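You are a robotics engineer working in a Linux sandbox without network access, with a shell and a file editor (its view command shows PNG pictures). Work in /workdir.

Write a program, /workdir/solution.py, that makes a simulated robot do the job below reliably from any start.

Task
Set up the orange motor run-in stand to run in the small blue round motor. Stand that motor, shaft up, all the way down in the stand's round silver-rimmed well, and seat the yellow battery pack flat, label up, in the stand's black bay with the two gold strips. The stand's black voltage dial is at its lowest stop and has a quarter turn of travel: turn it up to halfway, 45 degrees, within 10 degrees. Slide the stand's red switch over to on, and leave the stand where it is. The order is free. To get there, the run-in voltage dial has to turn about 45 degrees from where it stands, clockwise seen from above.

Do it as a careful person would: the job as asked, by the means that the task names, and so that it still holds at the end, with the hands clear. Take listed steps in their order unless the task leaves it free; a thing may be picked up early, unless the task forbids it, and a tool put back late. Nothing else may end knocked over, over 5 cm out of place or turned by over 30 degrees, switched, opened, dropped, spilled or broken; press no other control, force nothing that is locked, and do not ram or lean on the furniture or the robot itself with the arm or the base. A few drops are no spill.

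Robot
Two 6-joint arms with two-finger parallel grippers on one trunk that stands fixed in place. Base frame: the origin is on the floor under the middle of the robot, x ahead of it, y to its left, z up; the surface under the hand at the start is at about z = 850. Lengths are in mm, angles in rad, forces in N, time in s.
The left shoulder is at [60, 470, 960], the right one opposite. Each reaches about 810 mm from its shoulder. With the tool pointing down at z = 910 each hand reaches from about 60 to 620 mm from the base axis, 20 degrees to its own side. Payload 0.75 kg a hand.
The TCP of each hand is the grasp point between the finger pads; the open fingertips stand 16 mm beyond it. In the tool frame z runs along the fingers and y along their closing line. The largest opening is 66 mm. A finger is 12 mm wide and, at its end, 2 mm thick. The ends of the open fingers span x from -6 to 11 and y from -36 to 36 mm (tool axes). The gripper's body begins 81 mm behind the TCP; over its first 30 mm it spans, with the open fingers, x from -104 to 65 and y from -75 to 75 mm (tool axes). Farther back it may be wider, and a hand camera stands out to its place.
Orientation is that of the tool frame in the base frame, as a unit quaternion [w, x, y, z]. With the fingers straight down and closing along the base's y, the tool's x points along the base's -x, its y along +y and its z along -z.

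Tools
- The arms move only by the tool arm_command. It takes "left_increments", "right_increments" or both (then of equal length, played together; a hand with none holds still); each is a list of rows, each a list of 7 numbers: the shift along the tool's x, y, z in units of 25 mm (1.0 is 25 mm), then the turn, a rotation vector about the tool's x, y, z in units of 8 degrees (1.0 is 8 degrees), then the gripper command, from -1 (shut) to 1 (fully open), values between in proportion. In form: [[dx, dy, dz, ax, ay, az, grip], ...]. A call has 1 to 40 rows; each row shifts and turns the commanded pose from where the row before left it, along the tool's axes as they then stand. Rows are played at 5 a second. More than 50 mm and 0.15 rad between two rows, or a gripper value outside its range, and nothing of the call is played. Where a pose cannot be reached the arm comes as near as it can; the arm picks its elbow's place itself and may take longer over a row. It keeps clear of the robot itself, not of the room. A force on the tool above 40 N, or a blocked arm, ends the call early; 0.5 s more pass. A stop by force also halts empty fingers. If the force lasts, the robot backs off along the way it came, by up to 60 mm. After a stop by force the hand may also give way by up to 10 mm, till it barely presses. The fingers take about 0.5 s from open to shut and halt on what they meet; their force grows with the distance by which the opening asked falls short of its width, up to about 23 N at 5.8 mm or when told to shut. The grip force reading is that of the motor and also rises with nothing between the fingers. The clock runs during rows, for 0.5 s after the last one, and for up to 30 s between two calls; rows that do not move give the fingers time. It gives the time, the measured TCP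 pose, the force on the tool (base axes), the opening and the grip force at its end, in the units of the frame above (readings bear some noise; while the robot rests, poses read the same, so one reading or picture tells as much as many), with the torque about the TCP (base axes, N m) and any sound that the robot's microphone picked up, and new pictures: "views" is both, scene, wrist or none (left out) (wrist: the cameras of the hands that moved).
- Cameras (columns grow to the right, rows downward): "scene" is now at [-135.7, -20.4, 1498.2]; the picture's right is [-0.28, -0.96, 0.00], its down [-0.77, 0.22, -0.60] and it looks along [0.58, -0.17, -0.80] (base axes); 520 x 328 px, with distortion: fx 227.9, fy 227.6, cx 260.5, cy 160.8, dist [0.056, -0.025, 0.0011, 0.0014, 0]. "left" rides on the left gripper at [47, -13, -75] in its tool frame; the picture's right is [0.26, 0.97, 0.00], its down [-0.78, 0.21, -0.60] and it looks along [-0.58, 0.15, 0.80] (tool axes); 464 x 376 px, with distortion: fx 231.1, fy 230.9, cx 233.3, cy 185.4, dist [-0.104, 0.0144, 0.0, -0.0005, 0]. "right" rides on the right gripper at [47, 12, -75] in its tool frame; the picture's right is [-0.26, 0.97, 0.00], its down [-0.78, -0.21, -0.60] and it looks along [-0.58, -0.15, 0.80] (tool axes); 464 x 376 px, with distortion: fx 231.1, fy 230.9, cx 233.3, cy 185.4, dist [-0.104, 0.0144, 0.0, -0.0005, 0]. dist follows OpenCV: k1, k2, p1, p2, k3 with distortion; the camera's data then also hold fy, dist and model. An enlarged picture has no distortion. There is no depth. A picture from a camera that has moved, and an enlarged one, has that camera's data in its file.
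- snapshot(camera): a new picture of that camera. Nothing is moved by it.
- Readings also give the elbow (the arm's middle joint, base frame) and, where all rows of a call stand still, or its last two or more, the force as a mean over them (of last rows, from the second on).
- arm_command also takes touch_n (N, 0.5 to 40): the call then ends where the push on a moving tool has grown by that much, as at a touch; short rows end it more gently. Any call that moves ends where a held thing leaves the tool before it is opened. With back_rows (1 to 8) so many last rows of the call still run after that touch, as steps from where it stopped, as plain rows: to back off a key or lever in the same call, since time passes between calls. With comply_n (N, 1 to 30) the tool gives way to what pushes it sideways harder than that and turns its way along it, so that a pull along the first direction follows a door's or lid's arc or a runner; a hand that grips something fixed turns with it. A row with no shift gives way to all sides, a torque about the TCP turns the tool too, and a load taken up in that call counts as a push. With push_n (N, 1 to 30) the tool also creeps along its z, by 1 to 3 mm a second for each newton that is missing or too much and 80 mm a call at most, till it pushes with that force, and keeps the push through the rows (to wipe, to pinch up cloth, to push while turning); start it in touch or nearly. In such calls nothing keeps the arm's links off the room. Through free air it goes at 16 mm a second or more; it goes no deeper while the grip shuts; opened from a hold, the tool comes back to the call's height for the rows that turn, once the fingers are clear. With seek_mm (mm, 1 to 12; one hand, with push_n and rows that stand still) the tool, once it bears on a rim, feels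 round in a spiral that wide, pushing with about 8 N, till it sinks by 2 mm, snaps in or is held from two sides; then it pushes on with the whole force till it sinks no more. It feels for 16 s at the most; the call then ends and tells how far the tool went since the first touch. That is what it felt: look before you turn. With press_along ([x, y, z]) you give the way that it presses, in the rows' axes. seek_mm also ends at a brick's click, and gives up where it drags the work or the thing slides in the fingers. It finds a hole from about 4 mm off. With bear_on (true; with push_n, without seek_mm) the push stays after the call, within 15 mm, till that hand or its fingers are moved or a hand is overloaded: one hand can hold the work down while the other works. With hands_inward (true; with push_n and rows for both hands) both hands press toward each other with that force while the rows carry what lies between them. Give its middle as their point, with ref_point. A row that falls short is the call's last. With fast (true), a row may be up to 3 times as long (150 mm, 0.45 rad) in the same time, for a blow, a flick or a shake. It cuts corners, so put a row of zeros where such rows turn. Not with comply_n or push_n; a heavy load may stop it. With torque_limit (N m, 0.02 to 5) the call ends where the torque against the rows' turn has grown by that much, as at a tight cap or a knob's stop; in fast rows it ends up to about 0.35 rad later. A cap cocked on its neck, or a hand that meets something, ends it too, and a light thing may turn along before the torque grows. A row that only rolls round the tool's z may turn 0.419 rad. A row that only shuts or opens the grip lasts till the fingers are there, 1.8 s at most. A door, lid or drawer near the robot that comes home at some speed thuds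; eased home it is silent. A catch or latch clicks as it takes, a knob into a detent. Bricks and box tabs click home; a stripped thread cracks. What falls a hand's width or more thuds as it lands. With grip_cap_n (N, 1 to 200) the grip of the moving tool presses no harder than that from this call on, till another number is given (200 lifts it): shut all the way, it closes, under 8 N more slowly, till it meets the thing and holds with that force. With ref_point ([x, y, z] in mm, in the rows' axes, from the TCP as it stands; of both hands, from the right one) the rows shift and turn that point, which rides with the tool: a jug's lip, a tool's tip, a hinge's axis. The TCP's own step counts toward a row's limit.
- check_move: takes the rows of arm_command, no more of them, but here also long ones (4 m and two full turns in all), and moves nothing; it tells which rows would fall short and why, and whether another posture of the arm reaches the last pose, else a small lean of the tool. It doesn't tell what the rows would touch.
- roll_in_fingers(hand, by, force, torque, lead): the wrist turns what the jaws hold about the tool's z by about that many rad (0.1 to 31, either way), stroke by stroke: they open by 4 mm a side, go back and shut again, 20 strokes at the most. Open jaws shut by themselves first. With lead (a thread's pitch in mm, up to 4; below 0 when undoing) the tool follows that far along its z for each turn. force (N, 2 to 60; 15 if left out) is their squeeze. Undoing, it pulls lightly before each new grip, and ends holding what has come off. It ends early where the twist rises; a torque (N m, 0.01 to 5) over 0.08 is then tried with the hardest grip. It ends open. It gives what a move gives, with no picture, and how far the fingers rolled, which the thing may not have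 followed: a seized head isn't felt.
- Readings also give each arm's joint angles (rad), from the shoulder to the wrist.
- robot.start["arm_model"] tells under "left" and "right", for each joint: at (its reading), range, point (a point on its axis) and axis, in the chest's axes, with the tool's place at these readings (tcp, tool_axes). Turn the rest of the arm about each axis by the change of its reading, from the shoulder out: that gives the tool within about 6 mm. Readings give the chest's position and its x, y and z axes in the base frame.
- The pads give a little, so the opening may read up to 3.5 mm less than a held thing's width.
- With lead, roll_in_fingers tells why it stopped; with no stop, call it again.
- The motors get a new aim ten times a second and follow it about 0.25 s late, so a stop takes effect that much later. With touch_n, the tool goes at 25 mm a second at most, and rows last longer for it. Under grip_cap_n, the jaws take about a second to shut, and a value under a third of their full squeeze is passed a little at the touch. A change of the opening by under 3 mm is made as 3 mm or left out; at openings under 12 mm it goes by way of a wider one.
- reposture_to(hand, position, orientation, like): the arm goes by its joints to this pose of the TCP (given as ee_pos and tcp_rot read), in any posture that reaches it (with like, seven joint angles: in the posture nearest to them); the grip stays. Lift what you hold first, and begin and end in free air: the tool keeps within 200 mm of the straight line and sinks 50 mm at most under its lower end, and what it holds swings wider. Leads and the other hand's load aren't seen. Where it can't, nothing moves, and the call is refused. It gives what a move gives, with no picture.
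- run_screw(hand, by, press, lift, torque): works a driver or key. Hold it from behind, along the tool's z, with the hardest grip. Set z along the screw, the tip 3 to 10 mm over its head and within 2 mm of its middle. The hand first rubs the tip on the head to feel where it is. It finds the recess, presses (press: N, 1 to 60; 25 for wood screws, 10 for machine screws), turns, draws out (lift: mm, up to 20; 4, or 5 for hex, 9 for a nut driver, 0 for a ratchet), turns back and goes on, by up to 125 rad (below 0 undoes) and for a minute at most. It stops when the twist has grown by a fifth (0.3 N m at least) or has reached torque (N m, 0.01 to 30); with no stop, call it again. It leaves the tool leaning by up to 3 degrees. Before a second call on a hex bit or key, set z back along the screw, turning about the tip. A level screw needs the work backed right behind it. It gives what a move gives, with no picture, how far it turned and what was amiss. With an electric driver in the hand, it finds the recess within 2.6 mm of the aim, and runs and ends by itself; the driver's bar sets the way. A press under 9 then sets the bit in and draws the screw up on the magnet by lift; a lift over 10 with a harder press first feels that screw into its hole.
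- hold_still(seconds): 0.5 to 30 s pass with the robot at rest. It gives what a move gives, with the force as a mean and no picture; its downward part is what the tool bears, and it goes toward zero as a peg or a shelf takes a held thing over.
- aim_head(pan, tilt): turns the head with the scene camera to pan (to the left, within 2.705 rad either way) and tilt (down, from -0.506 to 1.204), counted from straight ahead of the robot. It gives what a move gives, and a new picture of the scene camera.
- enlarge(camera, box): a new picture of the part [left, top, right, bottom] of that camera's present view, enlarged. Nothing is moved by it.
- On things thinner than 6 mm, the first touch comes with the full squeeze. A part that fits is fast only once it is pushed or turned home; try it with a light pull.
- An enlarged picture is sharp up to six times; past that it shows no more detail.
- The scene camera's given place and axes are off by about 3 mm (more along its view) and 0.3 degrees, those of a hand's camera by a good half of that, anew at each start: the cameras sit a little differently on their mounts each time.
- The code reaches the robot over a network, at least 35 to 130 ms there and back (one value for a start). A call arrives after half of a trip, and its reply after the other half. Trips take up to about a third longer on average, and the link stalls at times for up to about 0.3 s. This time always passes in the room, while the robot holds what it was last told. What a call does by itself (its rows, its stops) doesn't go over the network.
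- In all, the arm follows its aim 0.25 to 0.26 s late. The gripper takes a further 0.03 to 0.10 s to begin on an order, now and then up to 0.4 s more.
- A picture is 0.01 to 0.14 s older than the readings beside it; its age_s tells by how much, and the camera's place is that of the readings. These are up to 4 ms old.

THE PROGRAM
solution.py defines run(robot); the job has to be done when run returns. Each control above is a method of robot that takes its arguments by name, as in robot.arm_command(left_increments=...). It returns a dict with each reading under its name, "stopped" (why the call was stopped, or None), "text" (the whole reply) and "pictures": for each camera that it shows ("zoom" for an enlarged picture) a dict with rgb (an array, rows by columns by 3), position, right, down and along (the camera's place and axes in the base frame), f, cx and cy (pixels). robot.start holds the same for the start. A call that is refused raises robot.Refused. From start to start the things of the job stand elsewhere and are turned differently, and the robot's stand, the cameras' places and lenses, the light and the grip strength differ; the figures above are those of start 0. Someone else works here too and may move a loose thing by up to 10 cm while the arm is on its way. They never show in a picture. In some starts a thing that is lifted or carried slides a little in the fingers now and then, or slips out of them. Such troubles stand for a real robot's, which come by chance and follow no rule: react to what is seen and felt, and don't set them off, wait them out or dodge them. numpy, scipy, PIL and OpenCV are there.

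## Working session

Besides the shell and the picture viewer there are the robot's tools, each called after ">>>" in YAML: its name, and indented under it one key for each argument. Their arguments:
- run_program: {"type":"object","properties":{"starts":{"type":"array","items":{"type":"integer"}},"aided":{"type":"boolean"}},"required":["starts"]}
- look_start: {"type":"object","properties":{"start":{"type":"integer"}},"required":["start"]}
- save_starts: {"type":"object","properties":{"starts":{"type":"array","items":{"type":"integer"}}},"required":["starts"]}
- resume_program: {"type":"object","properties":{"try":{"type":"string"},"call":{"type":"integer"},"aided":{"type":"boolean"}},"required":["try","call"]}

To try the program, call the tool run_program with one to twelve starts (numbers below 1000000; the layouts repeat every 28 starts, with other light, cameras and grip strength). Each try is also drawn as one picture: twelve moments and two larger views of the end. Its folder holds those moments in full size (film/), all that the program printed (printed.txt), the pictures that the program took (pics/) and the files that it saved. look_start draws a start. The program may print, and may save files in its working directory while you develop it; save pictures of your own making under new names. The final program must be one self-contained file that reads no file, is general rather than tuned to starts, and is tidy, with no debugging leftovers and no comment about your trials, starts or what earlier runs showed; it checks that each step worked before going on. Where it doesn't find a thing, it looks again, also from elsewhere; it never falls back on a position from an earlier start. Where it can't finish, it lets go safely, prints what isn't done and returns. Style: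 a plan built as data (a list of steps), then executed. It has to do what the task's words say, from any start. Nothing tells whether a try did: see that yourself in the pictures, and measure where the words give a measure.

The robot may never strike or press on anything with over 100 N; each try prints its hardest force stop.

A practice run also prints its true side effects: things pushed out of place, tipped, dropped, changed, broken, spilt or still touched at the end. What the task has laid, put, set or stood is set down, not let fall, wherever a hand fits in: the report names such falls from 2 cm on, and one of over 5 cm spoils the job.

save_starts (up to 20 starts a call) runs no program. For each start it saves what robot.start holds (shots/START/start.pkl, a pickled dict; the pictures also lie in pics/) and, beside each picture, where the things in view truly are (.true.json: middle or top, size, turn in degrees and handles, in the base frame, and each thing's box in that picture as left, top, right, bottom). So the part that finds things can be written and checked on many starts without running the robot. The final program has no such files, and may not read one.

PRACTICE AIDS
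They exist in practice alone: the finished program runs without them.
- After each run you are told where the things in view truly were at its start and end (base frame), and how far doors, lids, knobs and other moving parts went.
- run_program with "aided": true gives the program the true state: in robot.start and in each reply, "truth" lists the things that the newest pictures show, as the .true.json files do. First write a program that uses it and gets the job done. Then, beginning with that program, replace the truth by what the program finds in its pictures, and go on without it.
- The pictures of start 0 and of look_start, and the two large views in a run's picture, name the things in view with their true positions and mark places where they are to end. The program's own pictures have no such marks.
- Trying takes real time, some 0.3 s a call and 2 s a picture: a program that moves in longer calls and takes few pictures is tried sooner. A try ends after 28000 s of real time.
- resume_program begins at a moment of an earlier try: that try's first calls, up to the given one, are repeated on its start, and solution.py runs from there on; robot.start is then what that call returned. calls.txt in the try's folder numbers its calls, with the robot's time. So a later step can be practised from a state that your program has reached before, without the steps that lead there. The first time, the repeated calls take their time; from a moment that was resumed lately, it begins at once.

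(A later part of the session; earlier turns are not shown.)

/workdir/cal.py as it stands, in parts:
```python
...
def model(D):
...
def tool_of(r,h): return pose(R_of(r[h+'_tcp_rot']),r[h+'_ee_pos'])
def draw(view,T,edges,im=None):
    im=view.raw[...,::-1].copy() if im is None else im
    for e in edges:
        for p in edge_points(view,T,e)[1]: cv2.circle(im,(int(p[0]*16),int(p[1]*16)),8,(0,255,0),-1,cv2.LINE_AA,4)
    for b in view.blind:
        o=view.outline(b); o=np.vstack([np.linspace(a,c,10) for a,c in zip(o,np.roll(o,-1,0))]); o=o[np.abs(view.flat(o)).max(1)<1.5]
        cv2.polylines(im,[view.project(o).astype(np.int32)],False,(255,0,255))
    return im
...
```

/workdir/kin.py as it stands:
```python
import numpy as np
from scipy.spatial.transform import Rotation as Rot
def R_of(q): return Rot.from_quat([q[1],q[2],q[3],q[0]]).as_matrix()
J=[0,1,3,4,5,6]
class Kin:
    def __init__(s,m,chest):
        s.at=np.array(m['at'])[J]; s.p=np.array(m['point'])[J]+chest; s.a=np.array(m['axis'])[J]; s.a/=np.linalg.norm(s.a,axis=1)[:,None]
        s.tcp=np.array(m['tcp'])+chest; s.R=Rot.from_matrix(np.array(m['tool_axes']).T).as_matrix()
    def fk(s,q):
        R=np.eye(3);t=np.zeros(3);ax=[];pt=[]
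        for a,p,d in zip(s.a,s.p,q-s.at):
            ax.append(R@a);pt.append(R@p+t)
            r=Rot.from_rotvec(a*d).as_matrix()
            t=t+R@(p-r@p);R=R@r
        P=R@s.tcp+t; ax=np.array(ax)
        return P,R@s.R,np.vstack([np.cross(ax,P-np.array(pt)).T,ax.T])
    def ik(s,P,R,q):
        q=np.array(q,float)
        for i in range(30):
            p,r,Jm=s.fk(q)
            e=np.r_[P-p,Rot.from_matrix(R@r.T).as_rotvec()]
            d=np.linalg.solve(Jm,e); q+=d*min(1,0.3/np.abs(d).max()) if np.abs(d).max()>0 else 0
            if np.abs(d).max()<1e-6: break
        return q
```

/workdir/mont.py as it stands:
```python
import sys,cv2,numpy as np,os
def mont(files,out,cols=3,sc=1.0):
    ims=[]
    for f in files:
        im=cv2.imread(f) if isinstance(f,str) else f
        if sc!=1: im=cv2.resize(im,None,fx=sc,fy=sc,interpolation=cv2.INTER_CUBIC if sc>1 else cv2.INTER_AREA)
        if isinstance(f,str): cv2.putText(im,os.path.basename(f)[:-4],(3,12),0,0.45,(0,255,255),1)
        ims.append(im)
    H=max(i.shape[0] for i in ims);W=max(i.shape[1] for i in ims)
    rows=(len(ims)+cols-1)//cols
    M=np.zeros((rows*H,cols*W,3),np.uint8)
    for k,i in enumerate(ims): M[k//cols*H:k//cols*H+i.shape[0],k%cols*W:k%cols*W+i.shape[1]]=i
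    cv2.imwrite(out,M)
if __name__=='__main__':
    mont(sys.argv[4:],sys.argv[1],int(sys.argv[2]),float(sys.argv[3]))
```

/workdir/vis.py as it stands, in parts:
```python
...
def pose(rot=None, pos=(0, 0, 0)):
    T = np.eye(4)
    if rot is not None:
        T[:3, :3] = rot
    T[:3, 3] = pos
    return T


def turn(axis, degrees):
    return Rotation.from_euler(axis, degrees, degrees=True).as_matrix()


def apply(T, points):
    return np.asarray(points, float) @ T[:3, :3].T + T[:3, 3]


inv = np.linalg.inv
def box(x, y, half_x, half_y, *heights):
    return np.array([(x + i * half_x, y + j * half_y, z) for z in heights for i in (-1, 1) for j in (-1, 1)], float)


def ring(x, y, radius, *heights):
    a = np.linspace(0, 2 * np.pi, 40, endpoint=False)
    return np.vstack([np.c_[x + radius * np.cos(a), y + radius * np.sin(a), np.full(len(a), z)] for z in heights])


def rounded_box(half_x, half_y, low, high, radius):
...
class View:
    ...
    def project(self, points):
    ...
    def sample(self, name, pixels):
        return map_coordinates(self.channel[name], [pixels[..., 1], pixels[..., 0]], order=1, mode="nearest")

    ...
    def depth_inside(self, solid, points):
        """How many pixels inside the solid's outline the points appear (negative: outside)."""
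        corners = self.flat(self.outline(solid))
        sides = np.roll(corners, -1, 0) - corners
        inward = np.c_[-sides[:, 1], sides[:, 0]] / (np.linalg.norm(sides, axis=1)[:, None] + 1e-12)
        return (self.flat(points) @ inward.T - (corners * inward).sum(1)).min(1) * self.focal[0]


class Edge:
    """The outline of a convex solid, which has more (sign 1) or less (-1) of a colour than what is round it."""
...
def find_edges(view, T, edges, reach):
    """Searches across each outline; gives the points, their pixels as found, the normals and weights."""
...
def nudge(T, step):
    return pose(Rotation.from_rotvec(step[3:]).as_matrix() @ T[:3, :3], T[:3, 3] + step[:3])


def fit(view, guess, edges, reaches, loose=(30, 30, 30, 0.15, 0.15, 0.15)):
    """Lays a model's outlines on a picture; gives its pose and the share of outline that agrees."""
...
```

View /workdir/v/a.png

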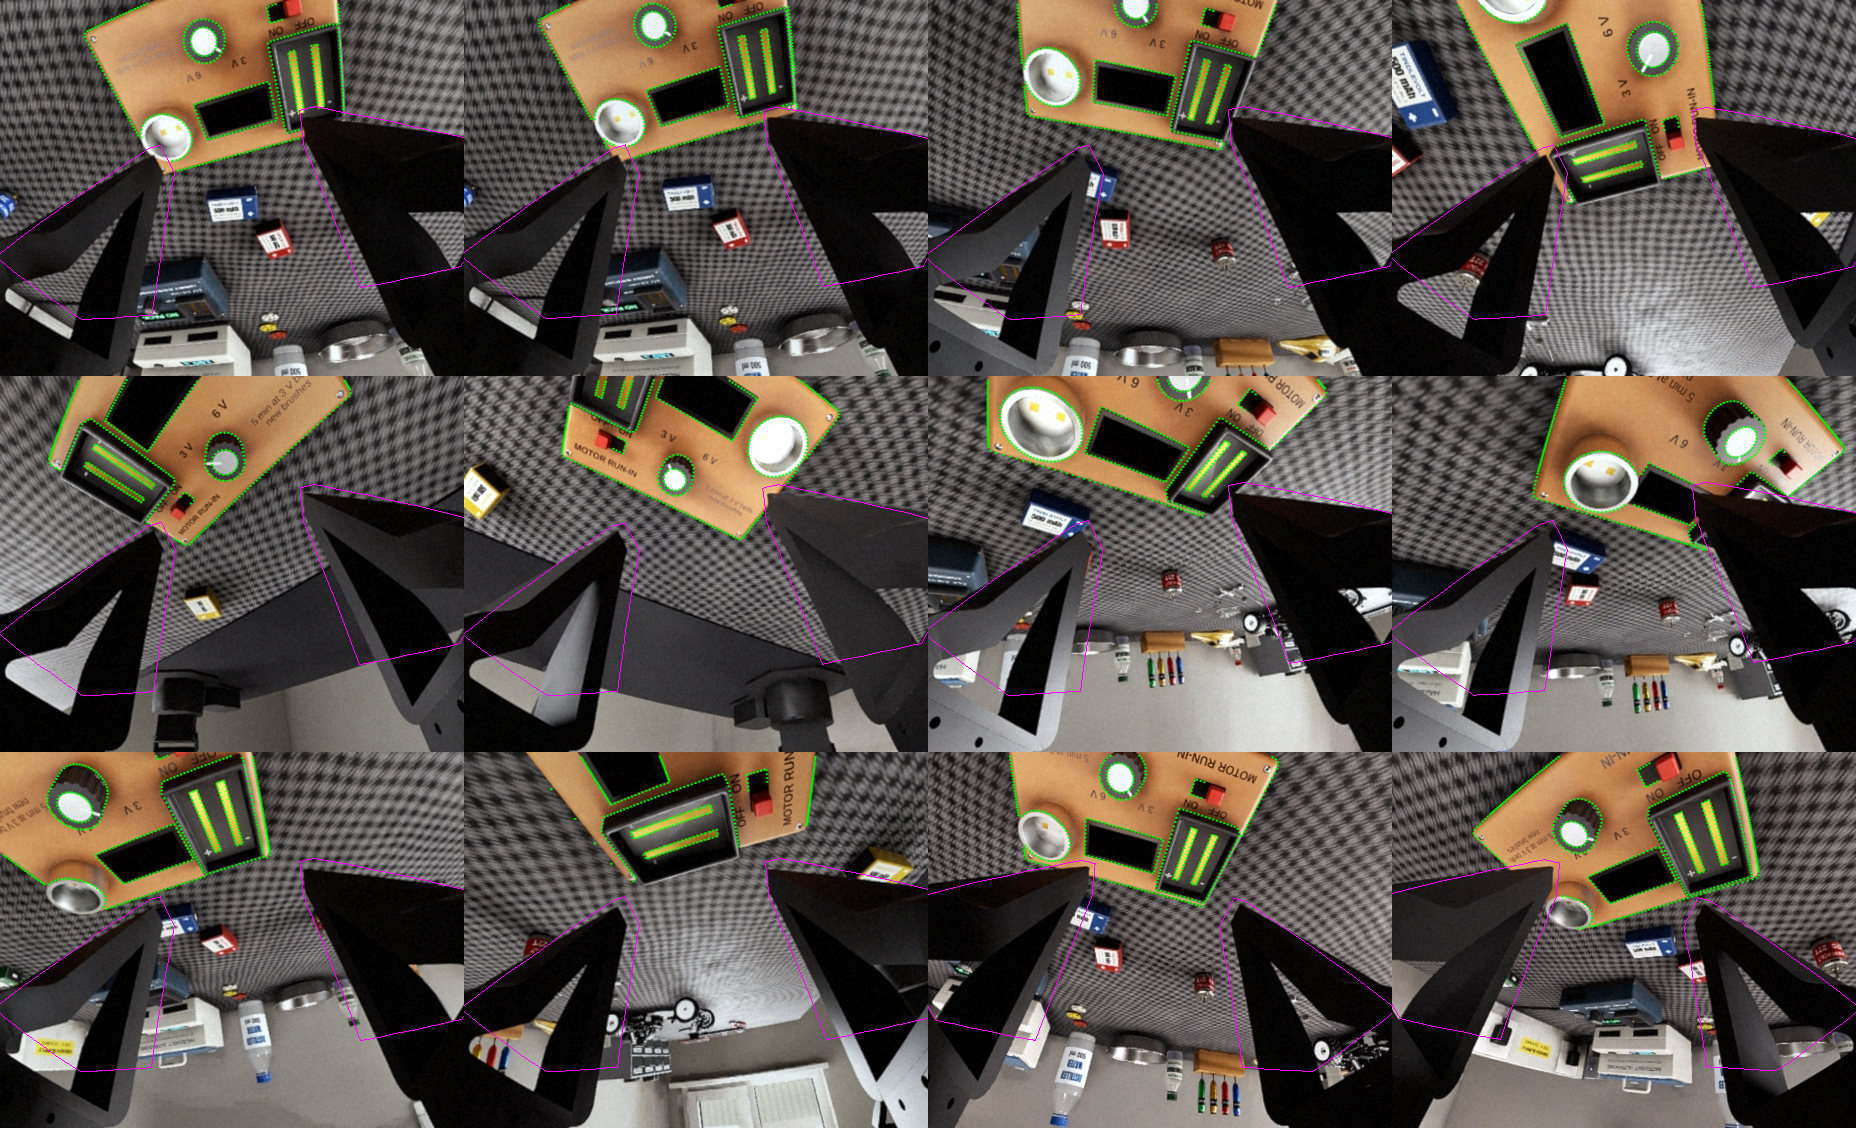

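```bash
cd /workdir; cat > ba.py <<'E'
import pickle,numpy as np,cv2
from vis import *
def ba(res,model,D,free,iters=3,reach=3):
    D=dict(D)
    for it in range(iters):
        E=model(D); Es=[model({**D,k:D[k]+0.05}) for k in free]
        H=np.eye(len(free))*0.5; g=np.zeros(len(free)); tot=[];new=[]
        for v,T in res:
            T,sh=fit(v,T,E,[4,3,2]); new.append((v,T))
            pts,pix,nor,w,num=find_edges(v,T,E,reach)
            K=np.array([[v.focal[0],0,v.centre[0]],[0,v.focal[1],v.centre[1]],[0,0,1]])
            fl=cv2.undistortPoints(pix[:,None],K,v.dist)[:,0]
            rays=apply(v.T,np.c_[fl,np.ones(len(fl))]*100)
            def r(E,T):
                o=np.zeros(len(rays))
                for n,e in enumerate(E):
                    if (num==n).any(): o[num==n]=v.depth_inside(apply(T,e.solid),rays[num==n])
                return o
            e=r(E,T); W=w/(1+e**2)**2
            A=np.stack([(r(x,T)-e)/0.05 for x in Es],1)
            B=np.stack([(r(E,nudge(T,d))-e)/d.sum() for d in np.diag([0.05]*3+[5e-4]*3)],1)
            BB=np.linalg.inv(B.T@(B*W[:,None])+1e-6*np.eye(6)); AB=A.T@(B*W[:,None])
            H+=A.T@(A*W[:,None])-AB@BB@AB.T; g+=A.T@(W*e)-AB@BB@(B.T@(W*e)); tot+=list(np.abs(e[w>.3]))
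        res=new
        d=-np.linalg.solve(H,g)
        for k,x in zip(free,d): D[k]+=np.clip(x,-1,1)
        print('med',np.median(tot),{k:round(float(D[k]),2) for k in free})
    return D,res
if __name__=='__main__':
    from cal import *
    res=pickle.load(open('res.pkl','rb'))
    res=[(v,T) for h,k,v,T,sh in res[36:]]
    ba(res,model,D,[k for k in D if k not in('bx',)],5)
E
python3 ba.py | tail -2
cat > solution.py <<'E'
import numpy as np, pickle
from scipy.spatial.transform import Rotation as Rot
def R_of(q): return Rot.from_quat([q[1],q[2],q[3],q[0]]).as_matrix()
def down(yaw,lean=0): return Rot.from_euler('z',yaw,degrees=True).as_matrix()@Rot.from_euler('y',-lean,degrees=True).as_matrix()@np.diag([-1.,1,-1])
def rows_to(p0,R0,p1,R1,grip,step=20,ang=0.12):
    rv=Rot.from_matrix(R0.T@R1).as_rotvec()
    n=int(max(1,np.ceil(np.linalg.norm(p1-p0)/step),np.ceil(np.linalg.norm(rv)/ang)))
    rows=[];R=R0
    for i in range(n):
        rows.append(list(R.T@(p1-p0)/n/25)+list(rv/n/np.radians(8))+[grip])
        R=R@Rot.from_rotvec(rv/n).as_matrix()
    return rows+[[0]*6+[grip]]
def run(robot):
    s=robot.start
    st={'r':s}
    log=[]
    def show(tag,r,h):
        print(tag,r['t'],r[h+'_ee_pos'],r[h+'_tcp_rot'],r[h+'_force'],r[h+'_gripper_width'],r[h+'_grip_force'],r['stopped'])
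    def go(h,p,R,grip=1,views='wrist',**k):
        r=st['r']
        rows=rows_to(np.array(r[h+'_ee_pos']),R_of(r[h+'_tcp_rot']),np.array(p,float),R,grip)
        r=robot.arm_command(**{h+'_increments':rows},views=views,**k)
        show(('goal',p),r,h); st['r']=r; log.append((h,r)); return r
    def grip(h,g,**k):
        r=robot.arm_command(**{h+'_increments':[[0]*6+[g]]*2},views='wrist',**k); show('grip',r,h); st['r']=r; log.append((h,r))
    def zoom(h,box):
        z=robot.enlarge(camera=h,box=box); r=dict(st['r']); r['pictures']=z['pictures']; log.append((h,r))
    B=[150,60,320,200]
    m=np.array([441.,-320,0])+[2,-2,0]
    for yaw,lean,z in [(-30,0,930),(90,20,920),(45,30,915),(20,15,915)]:
        go('right',m+[0,0,z],down(yaw,lean),views='none');go('right',m+[0,0,z],down(yaw,lean)); zoom('right',B)
    for z in (900,890,885,885): go('right',m+[0,0,z],down(20,15),views='none')
    zoom('right',B)
    grip('right',-1); zoom('right',B)
    go('right',m+[0,0,940],down(20,15),-1); zoom('right',B)
    go('right',[422,-100,945],down(20,15),-1); zoom('right',B)
    go('right',m+[0,0,940],down(20,15),-1,views='none')
    m=np.array([268.,102,0])
    for yaw,lean,z in [(0,0,930),(-90,20,920),(-30,25,905)]:
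        go('left',m+[0,0,z],down(yaw,lean),views='none');go('left',m+[0,0,z],down(yaw,lean)); zoom('left',[130,30,340,210])
    for z in (890,880,875,875): go('left',m+[0,0,z],down(-30,25),views='none')
    grip('left',-1); zoom('left',[130,30,340,210])
    go('left',m+[0,0,940],down(-30,25),-1); zoom('left',[130,30,340,210])
    go('left',[414,0,935],down(0,25),-1); zoom('left',[130,30,340,210])
    pickle.dump(log,open('log.pkl','wb'))
E
```

```text
med 0.14741708815435187 {'by': 54.87, 'bz0': 6.71, 'br': 4.11, 'dx': 0.07, 'dy': 21.98, 'dhx': 25.85, 'dhy': 13.79, 'dz': 25.5, 'bayx': 19.76, 'bayy': 28.73, 'bayz': 36.73, 'gx': 7.01, 'gw': 2.08, 'gy': 14.04, 'gl': 20.09, 'gz': 27.56, 'wr': 17.02, 'wz': 41.55, 'dr': 10.87, 'dtz': 42.03, 'cr': 6.67, 'sx': -43.06, 'sy': -28.64, 'shx': 8.94, 'shy': 4.49, 'drt': 10.71}
med 0.14447857527850255 {'by': 54.87, 'bz0': 6.72, 'br': 4.12, 'dx': 0.06, 'dy': 21.98, 'dhx': 25.84, 'dhy': 13.78, 'dz': 25.49, 'bayx': 19.76, 'bayy': 28.73, 'bayz': 36.81, 'gx': 7.01, 'gw': 2.08, 'gy': 14.03, 'gl': 20.09, 'gz': 27.56, 'wr': 17.02, 'wz': 41.54, 'dr': 10.88, 'dtz': 42.02, 'cr': 6.67, 'sx': -43.06, 'sy': -28.64, 'shx': 8.94, 'shy': 4.49, 'drt': 10.71}
```

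>>> run_program:
  starts: [0]

```text
start 0: the program ran to its end; ended at 52 s after 43 calls; force stops 0; side effects: pack is still touched; picture: runs/006_start0/film.png
truly, at the start (base frame, mm): brushed motor middle [441.0, -320.0, 866.0], turned 177.0 degrees; run-in stand motor well top [420.0, -98.0, 876.0], turned -90.0 degrees; battery pack middle [268.0, 102.0, 858.0], turned 60.0 degrees; run-in stand pack bay top [414.0, 0.0, 878.0], turned -90.0 degrees; run-in voltage dial middle [374.0, -54.0, 884.0], turned to 0.0 degrees (shut 0.0, open 90.0); run-in stand switch middle [372.0, -3.0, 880.0], slid to 0.0 (shut 0.0, open 8.0); motor run-in stand middle [400.0, -50.0, 871.0], turned -90.0 degrees; battery pack middle [515.0, -80.0, 858.0], turned -10.0 degrees; battery pack middle [520.0, -350.0, 858.0], turned -20.0 degrees; charger mode dial middle [620.0, -220.0, 894.0], turned to 0.0 degrees (shut 0.0, open 90.0); battery pack middle [580.0, -50.0, 858.0], turned -82.0 degrees; charger start key middle [622.0, -258.0, 888.0], slid to -0.0 (shut 0.0, open 2.0); brushed motor middle [590.0, 80.0, 866.0], turned -90.0 degrees; pack charger middle [640.0, -210.0, 873.0], turned -90.0 degrees; cross wrench middle [615.0, 221.0, 854.0], turned -104.0 degrees
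truly, at the end (base frame, mm): brushed motor middle [370.0, -270.0, 866.0], turned -176.0 degrees; run-in stand motor well top [420.0, -98.0, 876.0], turned -90.0 degrees; battery pack middle [415.0, -2.0, 934.0], turned 89.0 degrees; run-in stand pack bay top [414.0, 0.0, 878.0], turned -90.0 degrees; run-in voltage dial middle [374.0, -54.0, 884.0], turned to 0.0 degrees (shut 0.0, open 90.0); run-in stand switch middle [372.0, -3.0, 880.0], slid to 0.0 (shut 0.0, open 8.0); motor run-in stand middle [400.0, -50.0, 871.0], turned -90.0 degrees; battery pack middle [520.0, -350.0, 858.0], turned -20.0 degrees; battery pack middle [515.0, -80.0, 858.0], turned -10.0 degrees; battery pack middle [580.0, -50.0, 858.0], turned -82.0 degrees; charger mode dial middle [620.0, -220.0, 894.0], turned to 0.0 degrees (shut 0.0, open 90.0); brushed motor middle [590.0, 80.0, 866.0], turned -90.0 degrees; pack charger middle [640.0, -210.0, 873.0], turned -90.0 degrees; pack charger cord middle [651.0, -394.0, 857.0]; 54-tooth spur gear middle [790.0, -95.0, 852.0], turned -90.0 degrees; ultrasonic bath middle [862.0, -260.0, 902.0], turned -90.0 degrees
truly, parts that move: run-in voltage dial turns from 0 (shut) to 90 (open) degrees: 0 at the start, 0 to 0 on the way, 0 at the end; run-in stand switch slides from 0 (shut) to 8 (open) mm: 0 at the start, 0 to 0 on the way, 0 at the end; charger mode dial turns from 0 (shut) to 90 (open) degrees: 0 at the start, 0 to 0 on the way, 0 at the end; charger start key slides from 0 (shut) to 2 (open) mm: -0 at the start, -0 to -0 on the way, -0 at the end; bath start key slides from 0 (shut) to 2 (open) mm: -0 at the start, -0 to -0 on the way, -0 at the end; motor shaft turns from 0 (shut) to 360 (open) degrees: -0 at the start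, -0 to -0 on the way, -0 at the end
 904.1] [0.129, -0.172, 0.976, 0.023] [0.5, 0.9, 6.7] 66.0 0.0 None
('goal', array([ 443., -322.,  890.])) 18.5 [442.0, -321.4, 889.8] [0.128, -0.173, 0.976, 0.025] [-0.1, 1.2, 6.6] 66.0 0.0 None
('goal', array([ 443., -322.,  885.])) 19.5 [442.9, -321.9, 885.2] [0.129, -0.175, 0.976, 0.023] [1.5, -0.4, 7.4] 66.0 0.1 None
('goal', array([ 443., -322.,  885.])) 20.5 [442.7, -322.2, 883.6] [0.128, -0.171, 0.977, 0.022] [-2.9, -1.7, 3.0] 66.0 0.0 None
grip 22.0 [442.8, -323.0, 883.3] [0.128, -0.171, 0.977, 0.019] [-0.5, -1.1, 4.1] 0.0 17.1 None
('goal', array([ 443., -322.,  940.])) 23.4 [439.0, -323.0, 924.9] [0.11, -0.17, 0.979, 0.019] [1.4, 0.5, -9.4] 0.0 17.0 None
('goal', [422, -100, 945]) 26.8 [423.7, -102.4, 958.9] [0.145, -0.173, 0.974, 0.026] [-11.1, -14.3, -4.6] 0.0 16.9 None
('goal', array([ 443., -322.,  940.])) 30.1 [442.1, -316.5, 930.5] [0.116, -0.174, 0.978, 0.02] [11.2, 6.7, -3.9] 0.0 17.0 None
('goal', array([268., 102., 930.])) 32.6 [268.7, 100.0, 927.3] [-0.002, 0.001, 1.0, 0.003] [5.6, -12.3, 2.2] 66.0 0.1 None
('goal', array([268., 102., 930.])) 33.6 [267.1, 102.6, 924.5] [-0.004, 0.001, 1.0, 0.006] [8.7, -16.7, -0.8] 66.0 0.0 None
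('goal', array([268., 102., 920.])) 37.3 [267.2, 103.2, 922.5] [0.127, 0.696, 0.696, -0.122] [9.2, -12.9, -1.0] 66.0 0.0 None
('goal', array([268., 102., 920.])) 38.3 [267.6, 103.4, 923.0] [0.126, 0.696, 0.696, -0.126] [-3.1, 1.7, -5.4] 66.0 0.1 None
('goal', array([268., 102., 905.])) 41.0 [270.0, 103.5, 912.5] [0.216, 0.251, 0.942, -0.06] [-3.3, 11.9, -0.5] 66.0 0.1 None
('goal', array([268., 102., 905.])) 42.0 [268.2, 102.0, 905.6] [0.211, 0.251, 0.943, -0.055] [-3.5, 11.5, 1.1] 66.0 0.0 None
('goal', array([268., 102., 890.])) 43.1 [268.8, 98.7, 893.9] [0.209, 0.251, 0.944, -0.057] [1.2, -2.3, 7.9] 66.0 0.0 None
('goal', array([268., 102., 880.])) 44.4 [266.9, 101.9, 879.2] [0.211, 0.254, 0.942, -0.059] [-0.7, -0.1, 4.9] 66.0 0.0 None
('goal', array([268., 102., 875.])) 45.4 [268.3, 103.0, 874.0] [0.207, 0.255, 0.943, -0.055] [-3.1, 4.3, 3.7] 66.0 0.0 None
('goal', array([268., 102., 875.])) 46.4 [268.7, 103.0, 873.5] [0.208, 0.249, 0.944, -0.055] [-1.6, 8.0, 2.9] 66.0 0.1 None
grip 47.5 [268.0, 102.9, 873.7] [0.208, 0.249, 0.944, -0.053] [-1.5, 6.8, 3.5] 29.4 22.9 None
('goal', array([268., 102., 940.])) 49.3 [266.4, 103.8, 923.8] [0.199, 0.258, 0.944, -0.043] [0.4, 0.7, -9.9] 29.4 22.7 None
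('goal', [414, 0, 935]) 52.2 [413.3, -1.5, 951.3] [0.221, 0.003, 0.975, -0.014] [-13.5, 22.4, -5.2] 29.0 21.7 None
```

```bash
cd /workdir; cd runs/006_start0/pics; ls *zoom.png | tr '\n' ' '; python3 ../../../mont.py ../../../v/a.png 4 0.9 $(ls *zoom.png | sed -n '1,4p;9,14p') $(ls *right.png | sed -n 2p) $(ls *left.png | tail -1)
```

```text
003_zoom.png 007_zoom.png 010_zoom.png 014_zoom.png 020_zoom.png 022_zoom.png 024_zoom.png 027_zoom.png 032_zoom.png 036_zoom.png 039_zoom.png 046_zoom.png 048_zoom.png 051_zoom.png 
```

View /workdir/v/a.png

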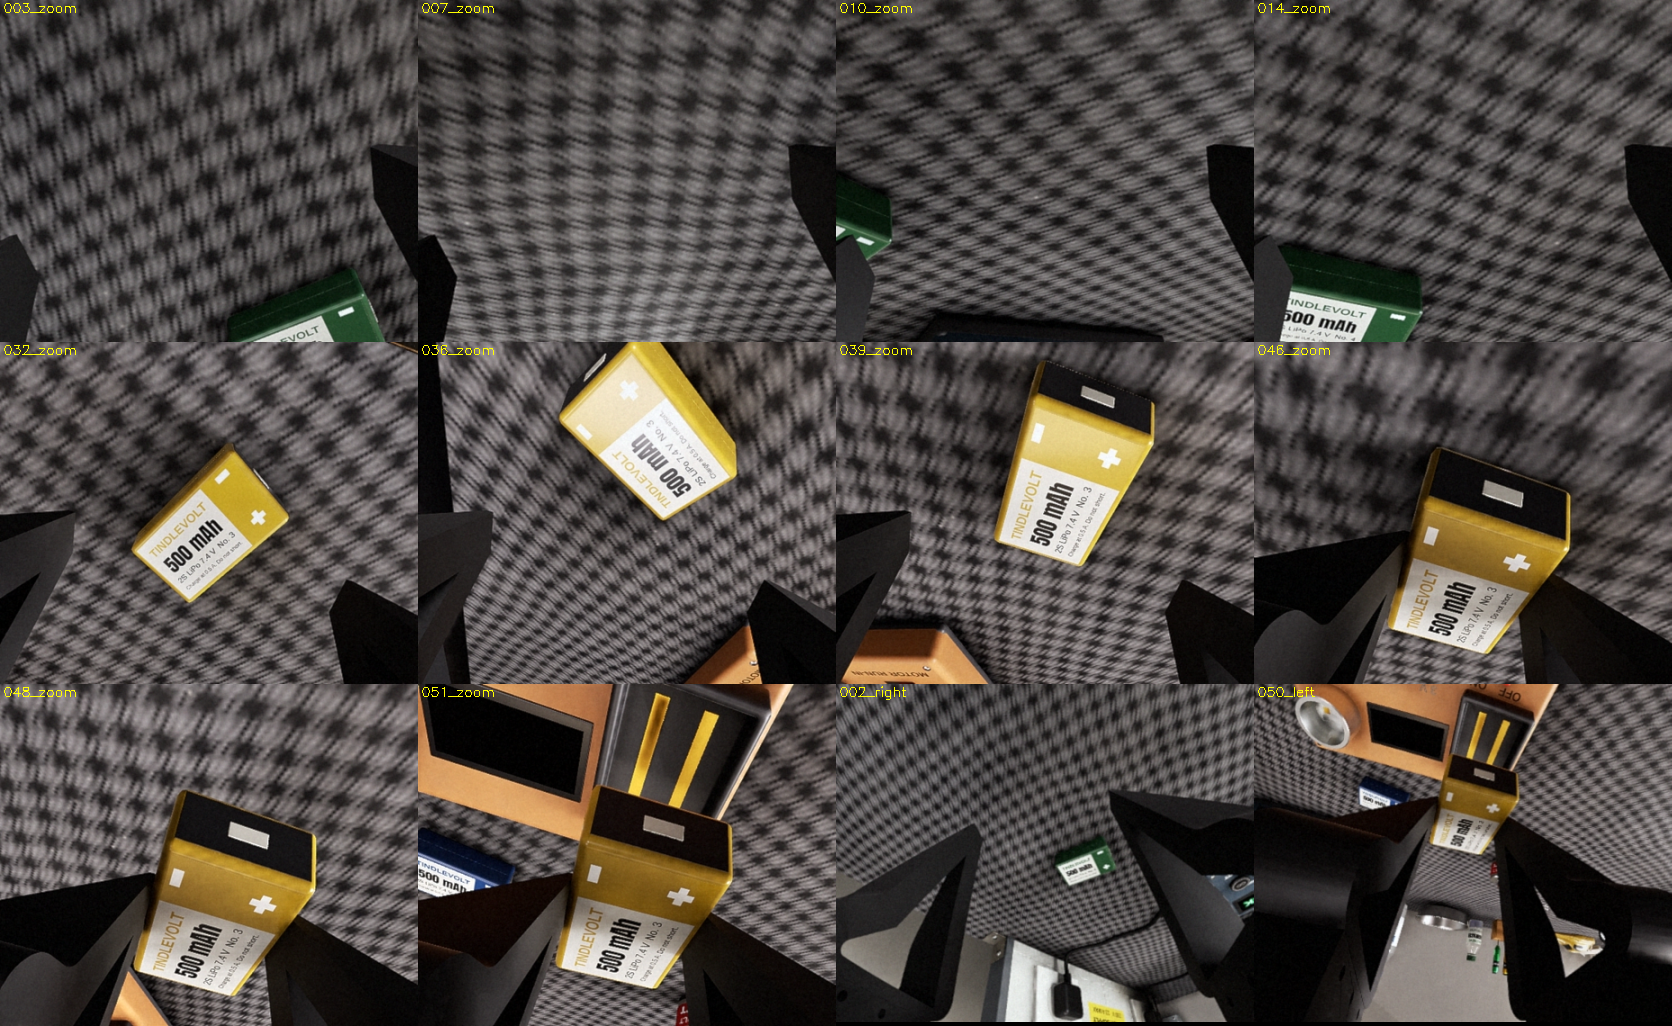

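```bash
cd /workdir; python3 - <<'E'
s=open('solution.py').read()
i=s.index("    B=[150")
s=s[:i]+'''    B=[150,60,320,200]
    def where():
        T=robot.snapshot(camera='scene')['truth']+robot.snapshot(camera='right')['truth']
        return np.array([t for t in T if t['name']=='brushed motor' and t['centre'][0]<560][0]['centre'])*[1,1,0]
    go('left',[250,300,1050],down(0),views='none')
    m=where()
    go('right',m+[0,0,990],down(0))
    m=where()+[2,-2,0]; print(m)
    for yaw,lean,z in [(-30,0,930),(90,20,920),(45,30,915),(20,15,915)]:
        go('right',m+[0,0,z],down(yaw,lean),views='none');go('right',m+[0,0,z],down(yaw,lean)); zoom('right',B)
    for z in (900,890,885,885): go('right',m+[0,0,z],down(20,15),views='none')
    zoom('right',B)
    grip('right',-1); zoom('right',B)
    go('right',m+[0,0,950],down(20,15),-1); zoom('right',B)
    go('right',[422,-100,935],down(20,15),-1); zoom('right',B)
    go('right',[422,-100,930],down(20,15),-1); zoom('right',B)
    pickle.dump(log,open('log.pkl','wb'))
'''
open('solution.py','w').write(s)
E
```

```text
(no output)
```

>>> run_program:
  starts: [0]
  aided: true

```text
start 0: the program ran to its end; ended at 33 s after 31 calls; force stops 0; side effects: motor is still touched; picture: runs/007_start0/film.png
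truly, at the start (base frame, mm): brushed motor middle [441.0, -320.0, 866.0], turned 177.0 degrees; run-in stand motor well top [420.0, -98.0, 876.0], turned -90.0 degrees; battery pack middle [268.0, 102.0, 858.0], turned 60.0 degrees; run-in stand pack bay top [414.0, 0.0, 878.0], turned -90.0 degrees; run-in voltage dial middle [374.0, -54.0, 884.0], turned to 0.0 degrees (shut 0.0, open 90.0); run-in stand switch middle [372.0, -3.0, 880.0], slid to 0.0 (shut 0.0, open 8.0); motor run-in stand middle [400.0, -50.0, 871.0], turned -90.0 degrees; battery pack middle [515.0, -80.0, 858.0], turned -10.0 degrees; battery pack middle [520.0, -350.0, 858.0], turned -20.0 degrees; charger mode dial middle [620.0, -220.0, 894.0], turned to 0.0 degrees (shut 0.0, open 90.0); battery pack middle [580.0, -50.0, 858.0], turned -82.0 degrees; charger start key middle [622.0, -258.0, 888.0], slid to -0.0 (shut 0.0, open 2.0); brushed motor middle [590.0, 80.0, 866.0], turned -90.0 degrees; pack charger middle [640.0, -210.0, 873.0], turned -90.0 degrees; cross wrench middle [615.0, 221.0, 854.0], turned -104.0 degrees
truly, at the end (base frame, mm): brushed motor middle [422.0, -98.0, 916.0], turned 176.0 degrees; run-in stand motor well top [420.0, -98.0, 876.0], turned -90.0 degrees; battery pack middle [268.0, 102.0, 858.0], turned 60.0 degrees; run-in stand pack bay top [414.0, 0.0, 878.0], turned -90.0 degrees; run-in voltage dial middle [374.0, -54.0, 884.0], turned to 0.0 degrees (shut 0.0, open 90.0); run-in stand switch middle [372.0, -3.0, 880.0], slid to 0.0 (shut 0.0, open 8.0); motor shaft middle [422.0, -98.0, 937.0], turned to 0.0 degrees (shut 0.0, open 360.0); motor run-in stand middle [400.0, -50.0, 871.0], turned -90.0 degrees; battery pack middle [515.0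, -80.0, 858.0], turned -10.0 degrees; battery pack middle [580.0, -50.0, 858.0], turned -82.0 degrees; charger mode dial middle [620.0, -220.0, 894.0], turned to 0.0 degrees (shut 0.0, open 90.0); pack charger middle [640.0, -210.0, 873.0], turned -90.0 degrees; brushed motor middle [590.0, 80.0, 866.0], turned -90.0 degrees; charger start key middle [622.0, -258.0, 888.0], slid to -0.0 (shut 0.0, open 2.0); battery pack middle [520.0, -350.0, 858.0], turned -20.0 degrees; ribbed front wheel middle [540.0, 400.0, 877.0], turned 0.0 degrees
truly, parts that move: run-in voltage dial turns from 0 (shut) to 90 (open) degrees: 0 at the start, 0 to 0 on the way, 0 at the end; run-in stand switch slides from 0 (shut) to 8 (open) mm: 0 at the start, 0 to 0 on the way, 0 at the end; charger mode dial turns from 0 (shut) to 90 (open) degrees: 0 at the start, 0 to 0 on the way, 0 at the end; charger start key slides from 0 (shut) to 2 (open) mm: -0 at the start, -0 to -0 on the way, -0 at the end; front suspension arm turns from -2 (shut) to 11 (open) degrees: -0.1 at the start, -0.1 to -0.1 on the way, -0.1 at the end; front suspension arm turns from -2 (shut) to 11 (open) degrees: -0.1 at the start, -0.1 to -0.1 on the way, -0.1 at the end; front suspension arm turns from -2 (shut) to 11 (open) degrees: -0.1 at the start, -0.1 to -0.1 on the way, -0.1 at the end; motor shaft turns from 0 (shut) to 360 (open) degrees: 0 at the start, 0 to 0 on the way, 0 at the end
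('goal', [250, 300, 1050]) 3.2 [249.9, 298.4, 1048.7] [-0.003, -0.003, 1.0, 0.002] [9.6, -10.1, 6.0] 66.0 0.1 None
('goal', array([ 441., -320.,  990.])) 6.5 [441.2, -318.4, 996.4] [0.003, -0.003, 1.0, 0.005] [-0.4, 0.5, 5.2] 66.0 0.1 None
[ 443. -322.    0.]
('goal', array([ 443., -322.,  930.])) 8.5 [442.8, -320.2, 929.6] [-0.001, 0.259, 0.966, 0.003] [0.6, 1.0, 6.8] 66.0 0.0 None
('goal', array([ 443., -322.,  930.])) 9.5 [443.3, -322.3, 928.4] [0.0, 0.26, 0.965, 0.001] [0.4, 1.0, 5.2] 66.0 0.0 None
('goal', array([ 443., -322.,  920.])) 14.0 [440.6, -324.2, 917.9] [0.12, -0.695, 0.699, 0.122] [-13.6, -2.2, -1.0] 66.0 0.1 None
('goal', array([ 443., -322.,  920.])) 15.0 [443.6, -323.3, 919.2] [-0.12, 0.697, -0.697, -0.122] [-12.7, -3.1, -1.6] 66.0 0.1 None
('goal', array([ 443., -322.,  915.])) 17.3 [444.2, -321.6, 905.6] [0.228, -0.372, 0.894, 0.103] [15.2, 1.9, -3.9] 66.0 0.1 None
('goal', array([ 443., -322.,  915.])) 18.3 [443.8, -321.6, 915.7] [0.239, -0.369, 0.893, 0.099] [15.1, 2.8, -4.8] 66.0 0.0 None
('goal', array([ 443., -322.,  915.])) 20.2 [440.5, -322.6, 924.7] [0.143, -0.171, 0.975, 0.022] [-12.0, -6.5, -1.9] 66.0 0.1 None
('goal', array([ 443., -322.,  915.])) 21.2 [442.2, -320.2, 915.1] [0.128, -0.171, 0.977, 0.023] [-12.5, -3.3, -1.3] 66.0 0.1 None
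('goal', array([ 443., -322.,  900.])) 22.3 [446.6, -321.2, 903.5] [0.13, -0.172, 0.976, 0.024] [0.8, 0.5, 6.3] 66.0 0.0 None
('goal', array([ 443., -322.,  890.])) 23.3 [443.0, -322.6, 889.8] [0.128, -0.172, 0.977, 0.023] [2.1, 0.4, 7.7] 66.0 0.0 None
('goal', array([ 443., -322.,  885.])) 24.3 [442.8, -323.3, 884.5] [0.129, -0.171, 0.977, 0.022] [1.8, -0.7, 7.3] 66.0 0.0 None
('goal', array([ 443., -322.,  885.])) 25.2 [441.9, -322.2, 884.2] [0.129, -0.172, 0.976, 0.021] [-3.7, -2.4, 1.8] 66.0 0.0 None
grip 26.7 [441.8, -321.9, 884.0] [0.129, -0.175, 0.976, 0.021] [-4.3, -1.6, 3.1] 23.4 22.9 None
('goal', array([ 443., -322.,  950.])) 28.4 [439.4, -321.9, 932.5] [0.107, -0.174, 0.979, 0.019] [1.5, 1.1, -9.9] 23.4 23.0 None
('goal', [422, -100, 935]) 31.7 [426.0, -102.9, 950.5] [0.147, -0.171, 0.974, 0.025] [-11.0, -14.5, -3.7] 23.4 22.4 None
('goal', [422, -100, 930]) 33.0 [424.0, -99.5, 933.8] [0.132, -0.17, 0.976, 0.022] [1.6, 0.3, 4.9] 23.4 23.0 None
```

```bash
cd /workdir; cd runs/007_start0/pics; python3 ../../../mont.py ../../../v/a.png 4 0.9 $(ls *zoom.png) $(ls *right.png | tail -3)
```

```text
(no output)
```

View /workdir/v/a.png

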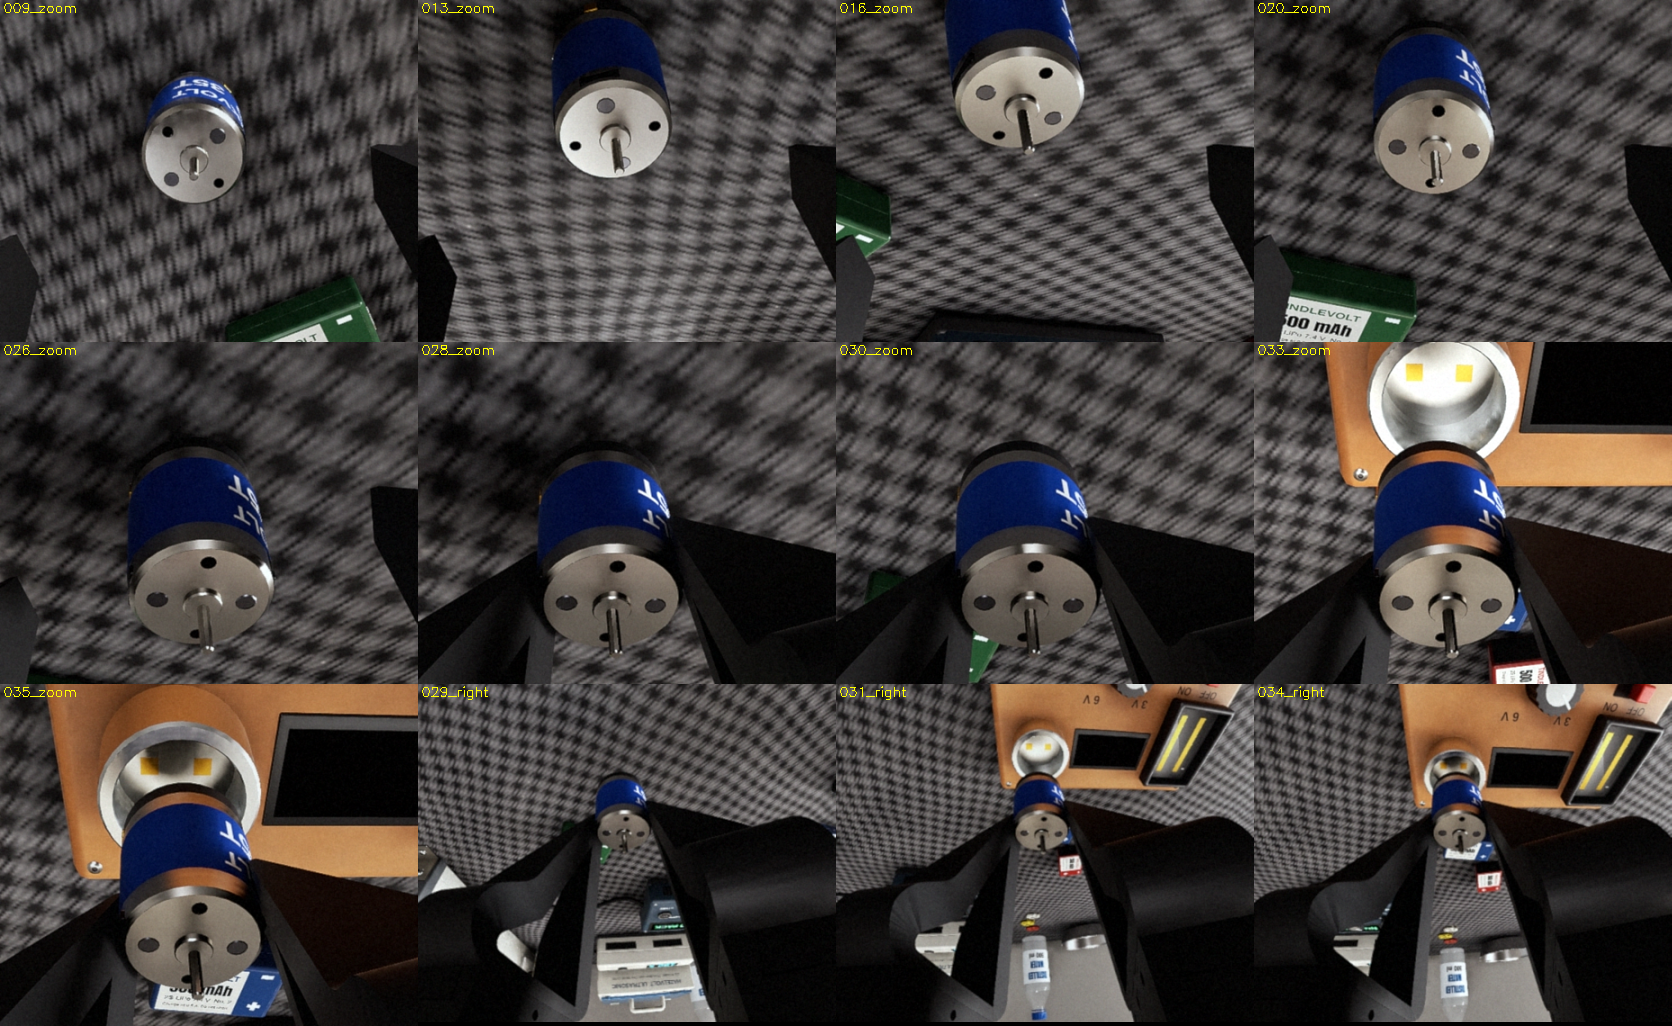

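```bash
cd /workdir; cat > cal2.py <<'E'
import pickle,numpy as np,cv2
from vis import *
from cal import tool_of,fingers,draw
from ba import ba
from mont import mont
np.set_printoptions(precision=2,suppress=True,linewidth=200)
log=pickle.load(open('runs/007_start0/log.pkl','rb'))
D=dict(z0=8,z1=24,r=12,top=30,tr=11,h1=7,r1=1.7,h2=8.5,r2=1.2,bot=0,br=12)
def model(D,full=True,bot=False):
    band=ring(0,0,D['r'],D['z0'],D['z1']); upper=ring(0,0,D['r'],D['z1'],D['top'])
    shaft=ring(0,0,3,30,42)
    E=[Edge(band,'blue',1,(),[upper]),Edge(ring(0,0,D['r'],D['z1']),'blue',-1,[band])]
    if full:
        E+=[Edge(ring(0,s*D['h1'],D['r1'],D['top']),'light',-1,(),[shaft]) for s in (-1,1)]
        E+=[Edge(ring(s*D['h2'],0,D['r2'],D['top']),'light',-1,(),[shaft]) for s in (-1,1)]
        E+=[Edge(ring(0,0,D['tr'],D['top']),'light',1,(),[shaft],0.1)]
    return E
res=[];ims=[]
G=None
for i,(h,r) in enumerate(log):
    if 'zoom' not in (r.get('pictures') or {}): continue
    v=View(r['pictures']['zoom']); tool=tool_of(r,h)
    T=pose(turn('z',177),(443,-322,851)) if G is None else tool@G
    T,sh=fit(v,T,model(D,False),[30,15,8,4],loose=(10,10,10,.03,.03,.01))
    a=np.radians(np.arange(0,180,2))
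    sc=[sum(v.sample('light',v.project(apply(T,[[s*8.5*np.cos(x),s*8.5*np.sin(x),30]]))) for s in (-1,1)) for x in a]
    print(np.degrees(a[np.argmin(sc)]),end=' ')
    T,sh=fit(v,T,model(D),[8,6,4,3],loose=(10,10,10,.1,.1,.3))
    if r[h+'_gripper_width']<30: G=inv(tool)@T
    print(i,sh,T[:3,3],T[:3,2],(inv(tool)@T)[:3,3],(inv(tool)@T)[:3,2])
    res.append((v,T))
D,res=ba(res,model,D,['z0','z1','tr','h1','r1','h2','r2'],6,4)
for v,T in res:
    im=draw(v,T,model(D)+[Edge(ring(0,0,12,0),'light',1),Edge(ring(0,0,1,42),'light',1)]); ims.append(im); print(T[:3,3],T[:3,2])
mont([ims[k][40:,100:380] for k in (0,1,2,4,6,8)],'v/a.png',6,1)
log=pickle.load(open('runs/006_start0/log.pkl','rb'))
P=dict(hx=15,hy=24,r=1,lx=13.5,l0=-22.5,l1=9,z=17,px=-6,py=16,mx=9,ex=14,e0=1,e1=16)
def pmodel(D):
    body=rounded_box(D['hx'],D['hy'],0.5,17,D['r']); label=box(0,(D['l0']+D['l1'])/2,D['lx'],(D['l1']-D['l0'])/2,17)
    end=np.array([(x,D['hy'],z) for x in(-D['ex'],D['ex']) for z in (D['e0'],D['e1'])])
    return [Edge(label,'warm',-1),Edge(body,'warm',1,(),[end]),Edge(end,'warm',-1,[body])]
res=[];G=None;ims=[]
for i,(h,r) in enumerate(log):
    if h!='left' or 'zoom' not in (r.get('pictures') or {}): continue
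    v=View(r['pictures']['zoom']); tool=tool_of(r,h)
    T=pose(turn('z',60),(268,102,850)) if G is None else tool@G
    T,sh=fit(v,T,pmodel(P)[1:2],[20,10,6],loose=(10,10,10,.03,.03,.1))
    T,sh=fit(v,T,pmodel(P),[5,4,3],loose=(10,10,10,.1,.1,.1))
    if r[h+'_gripper_width']<35: G=inv(tool)@T
    print(i,sh,T[:3,3],T[:3,2]); res.append((v,T))
P,res=ba(res,pmodel,P,['hy','r','lx','l0','l1','ex','e0','e1'],5,3)
ims2=[draw(v,T,pmodel(P))[20:360,100:380] for v,T in res]
mont([cv2.imread('v/a.png'),np.hstack(ims2)],'v/a.png',1,1)
E
python3 cal2.py
```

```text
2.0 4 0.542713567839196 [ 439.51 -322.18  855.41] [ 0.02 -0.02  1.  ] [ 3.3  -1.94 72.99] [-0.03 -0.   -1.  ]
2.0 7 0.5639810426540285 [ 442.61 -323.4   853.3 ] [0.01 0.06 1.  ] [22.3   0.81 62.01] [-0.4  -0.01 -0.92]
4.0 10 0.46568627450980393 [ 440.42 -324.38  853.32] [0.03 0.06 1.  ] [34.94  0.4  51.86] [-0.55  0.02 -0.83]
0.0 13 0.5581395348837209 [ 439.37 -323.66  854.86] [0.05 0.02 1.  ] [19.24 -2.36 57.22] [-0.3   0.   -0.95]
2.0 18 0.552 [ 438.62 -323.68  854.42] [0.06 0.03 1.  ] [11.19 -0.17 27.83] [-0.32 -0.   -0.95]
2.0 20 0.4777327935222672 [ 439.3  -324.78  854.22] [0.06 0.03 1.  ] [10.95 -1.71 27.91] [-0.33  0.   -0.95]
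0.0 22 0.4939271255060729 [ 435.69 -324.97  902.8 ] [0.1  0.04 0.99] [10.85 -1.61 28.02] [-0.32  0.   -0.95]
0.0 24 0.4777327935222672 [ 424.52 -105.37  920.75] [0.02 0.02 1.  ] [10.9  -1.77 27.77] [-0.32  0.01 -0.95]
178.0 26 0.48582995951417 [ 421.7  -101.82  903.9 ] [0.05 0.02 1.  ] [10.78 -1.35 28.05] [-0.32  0.   -0.95]
med 0.2906629740987193 {'z0': 8.1, 'z1': 24.7, 'tr': 10.92, 'h1': 7.12, 'r1': 1.65, 'h2': 8.3, 'r2': 1.15}
med 0.2241265550120852 {'z0': 8.08, 'z1': 25.04, 'tr': 10.87, 'h1': 7.15, 'r1': 1.67, 'h2': 8.22, 'r2': 1.15}
med 0.17954312257299482 {'z0': 8.09, 'z1': 25.15, 'tr': 10.86, 'h1': 7.18, 'r1': 1.7, 'h2': 8.19, 'r2': 1.15}
med 0.13376367091935268 {'z0': 8.1, 'z1': 25.17, 'tr': 10.85, 'h1': 7.19, 'r1': 1.71, 'h2': 8.17, 'r2': 1.15}
med 0.1299697607667487 {'z0': 8.1, 'z1': 25.17, 'tr': 10.85, 'h1': 7.19, 'r1': 1.71, 'h2': 8.17, 'r2': 1.15}
med 0.12954205273683433 {'z0': 8.1, 'z1': 25.17, 'tr': 10.85, 'h1': 7.19, 'r1': 1.71, 'h2': 8.17, 'r2': 1.15}
[ 439.34 -321.93  857.71] [0.01 0.   1.  ]
[ 442.63 -324.12  856.06] [-0.    0.01  1.  ]
[ 439.37 -324.61  855.3 ] [-0.    0.02  1.  ]
[ 439.23 -323.66  856.21] [0.01 0.01 1.  ]
[ 438.85 -323.62  855.28] [0.01 0.01 1.  ]
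[ 439.31 -324.68  855.53] [0.   0.02 1.  ]
[ 435.76 -324.86  904.1 ] [0.05 0.03 1.  ]
[ 424.54 -105.22  921.89] [-0.03  0.    1.  ]
[ 421.78 -101.73  905.02] [-0.01  0.01  1.  ]
26 1.0 [273.42 106.11 848.35] [-0.03 -0.01  1.  ]
29 0.8940677966101694 [270.1  105.27 846.45] [-0.05 -0.04  1.  ]
32 0.8303249097472925 [272.52 101.99 850.53] [-0.05 -0.02  1.  ]
38 0.6268221574344023 [272.13 102.02 850.03] [-0.05 -0.01  1.  ]
40 0.7514619883040936 [270.15 103.03 901.29] [-0.01 -0.04  1.  ]
42 0.6823529411764706 [417.86  -1.5  926.05] [-0.05  0.02  1.  ]
med 0.387821182606092 {'hy': 24.14, 'r': 1.31, 'lx': 13.26, 'l0': -22.18, 'l1': 8.85, 'ex': 13.69, 'e0': 1.4, 'e1': 15.37}
med 0.2201814353452508 {'hy': 24.19, 'r': 1.42, 'lx': 13.21, 'l0': -22.14, 'l1': 8.87, 'ex': 13.62, 'e0': 1.46, 'e1': 15.05}
med 0.12124758213673607 {'hy': 24.2, 'r': 1.47, 'lx': 13.19, 'l0': -22.08, 'l1': 8.92, 'ex': 13.59, 'e0': 1.47, 'e1': 14.98}
med 0.13022615760520995 {'hy': 24.2, 'r': 1.5, 'lx': 13.19, 'l0': -22.03, 'l1': 8.94, 'ex': 13.57, 'e0': 1.48, 'e1': 14.95}
med 0.13179317116643155 {'hy': 24.19, 'r': 1.51, 'lx': 13.18, 'l0': -22.0, 'l1': 8.95, 'ex': 13.56, 'e0': 1.48, 'e1': 14.93}
```

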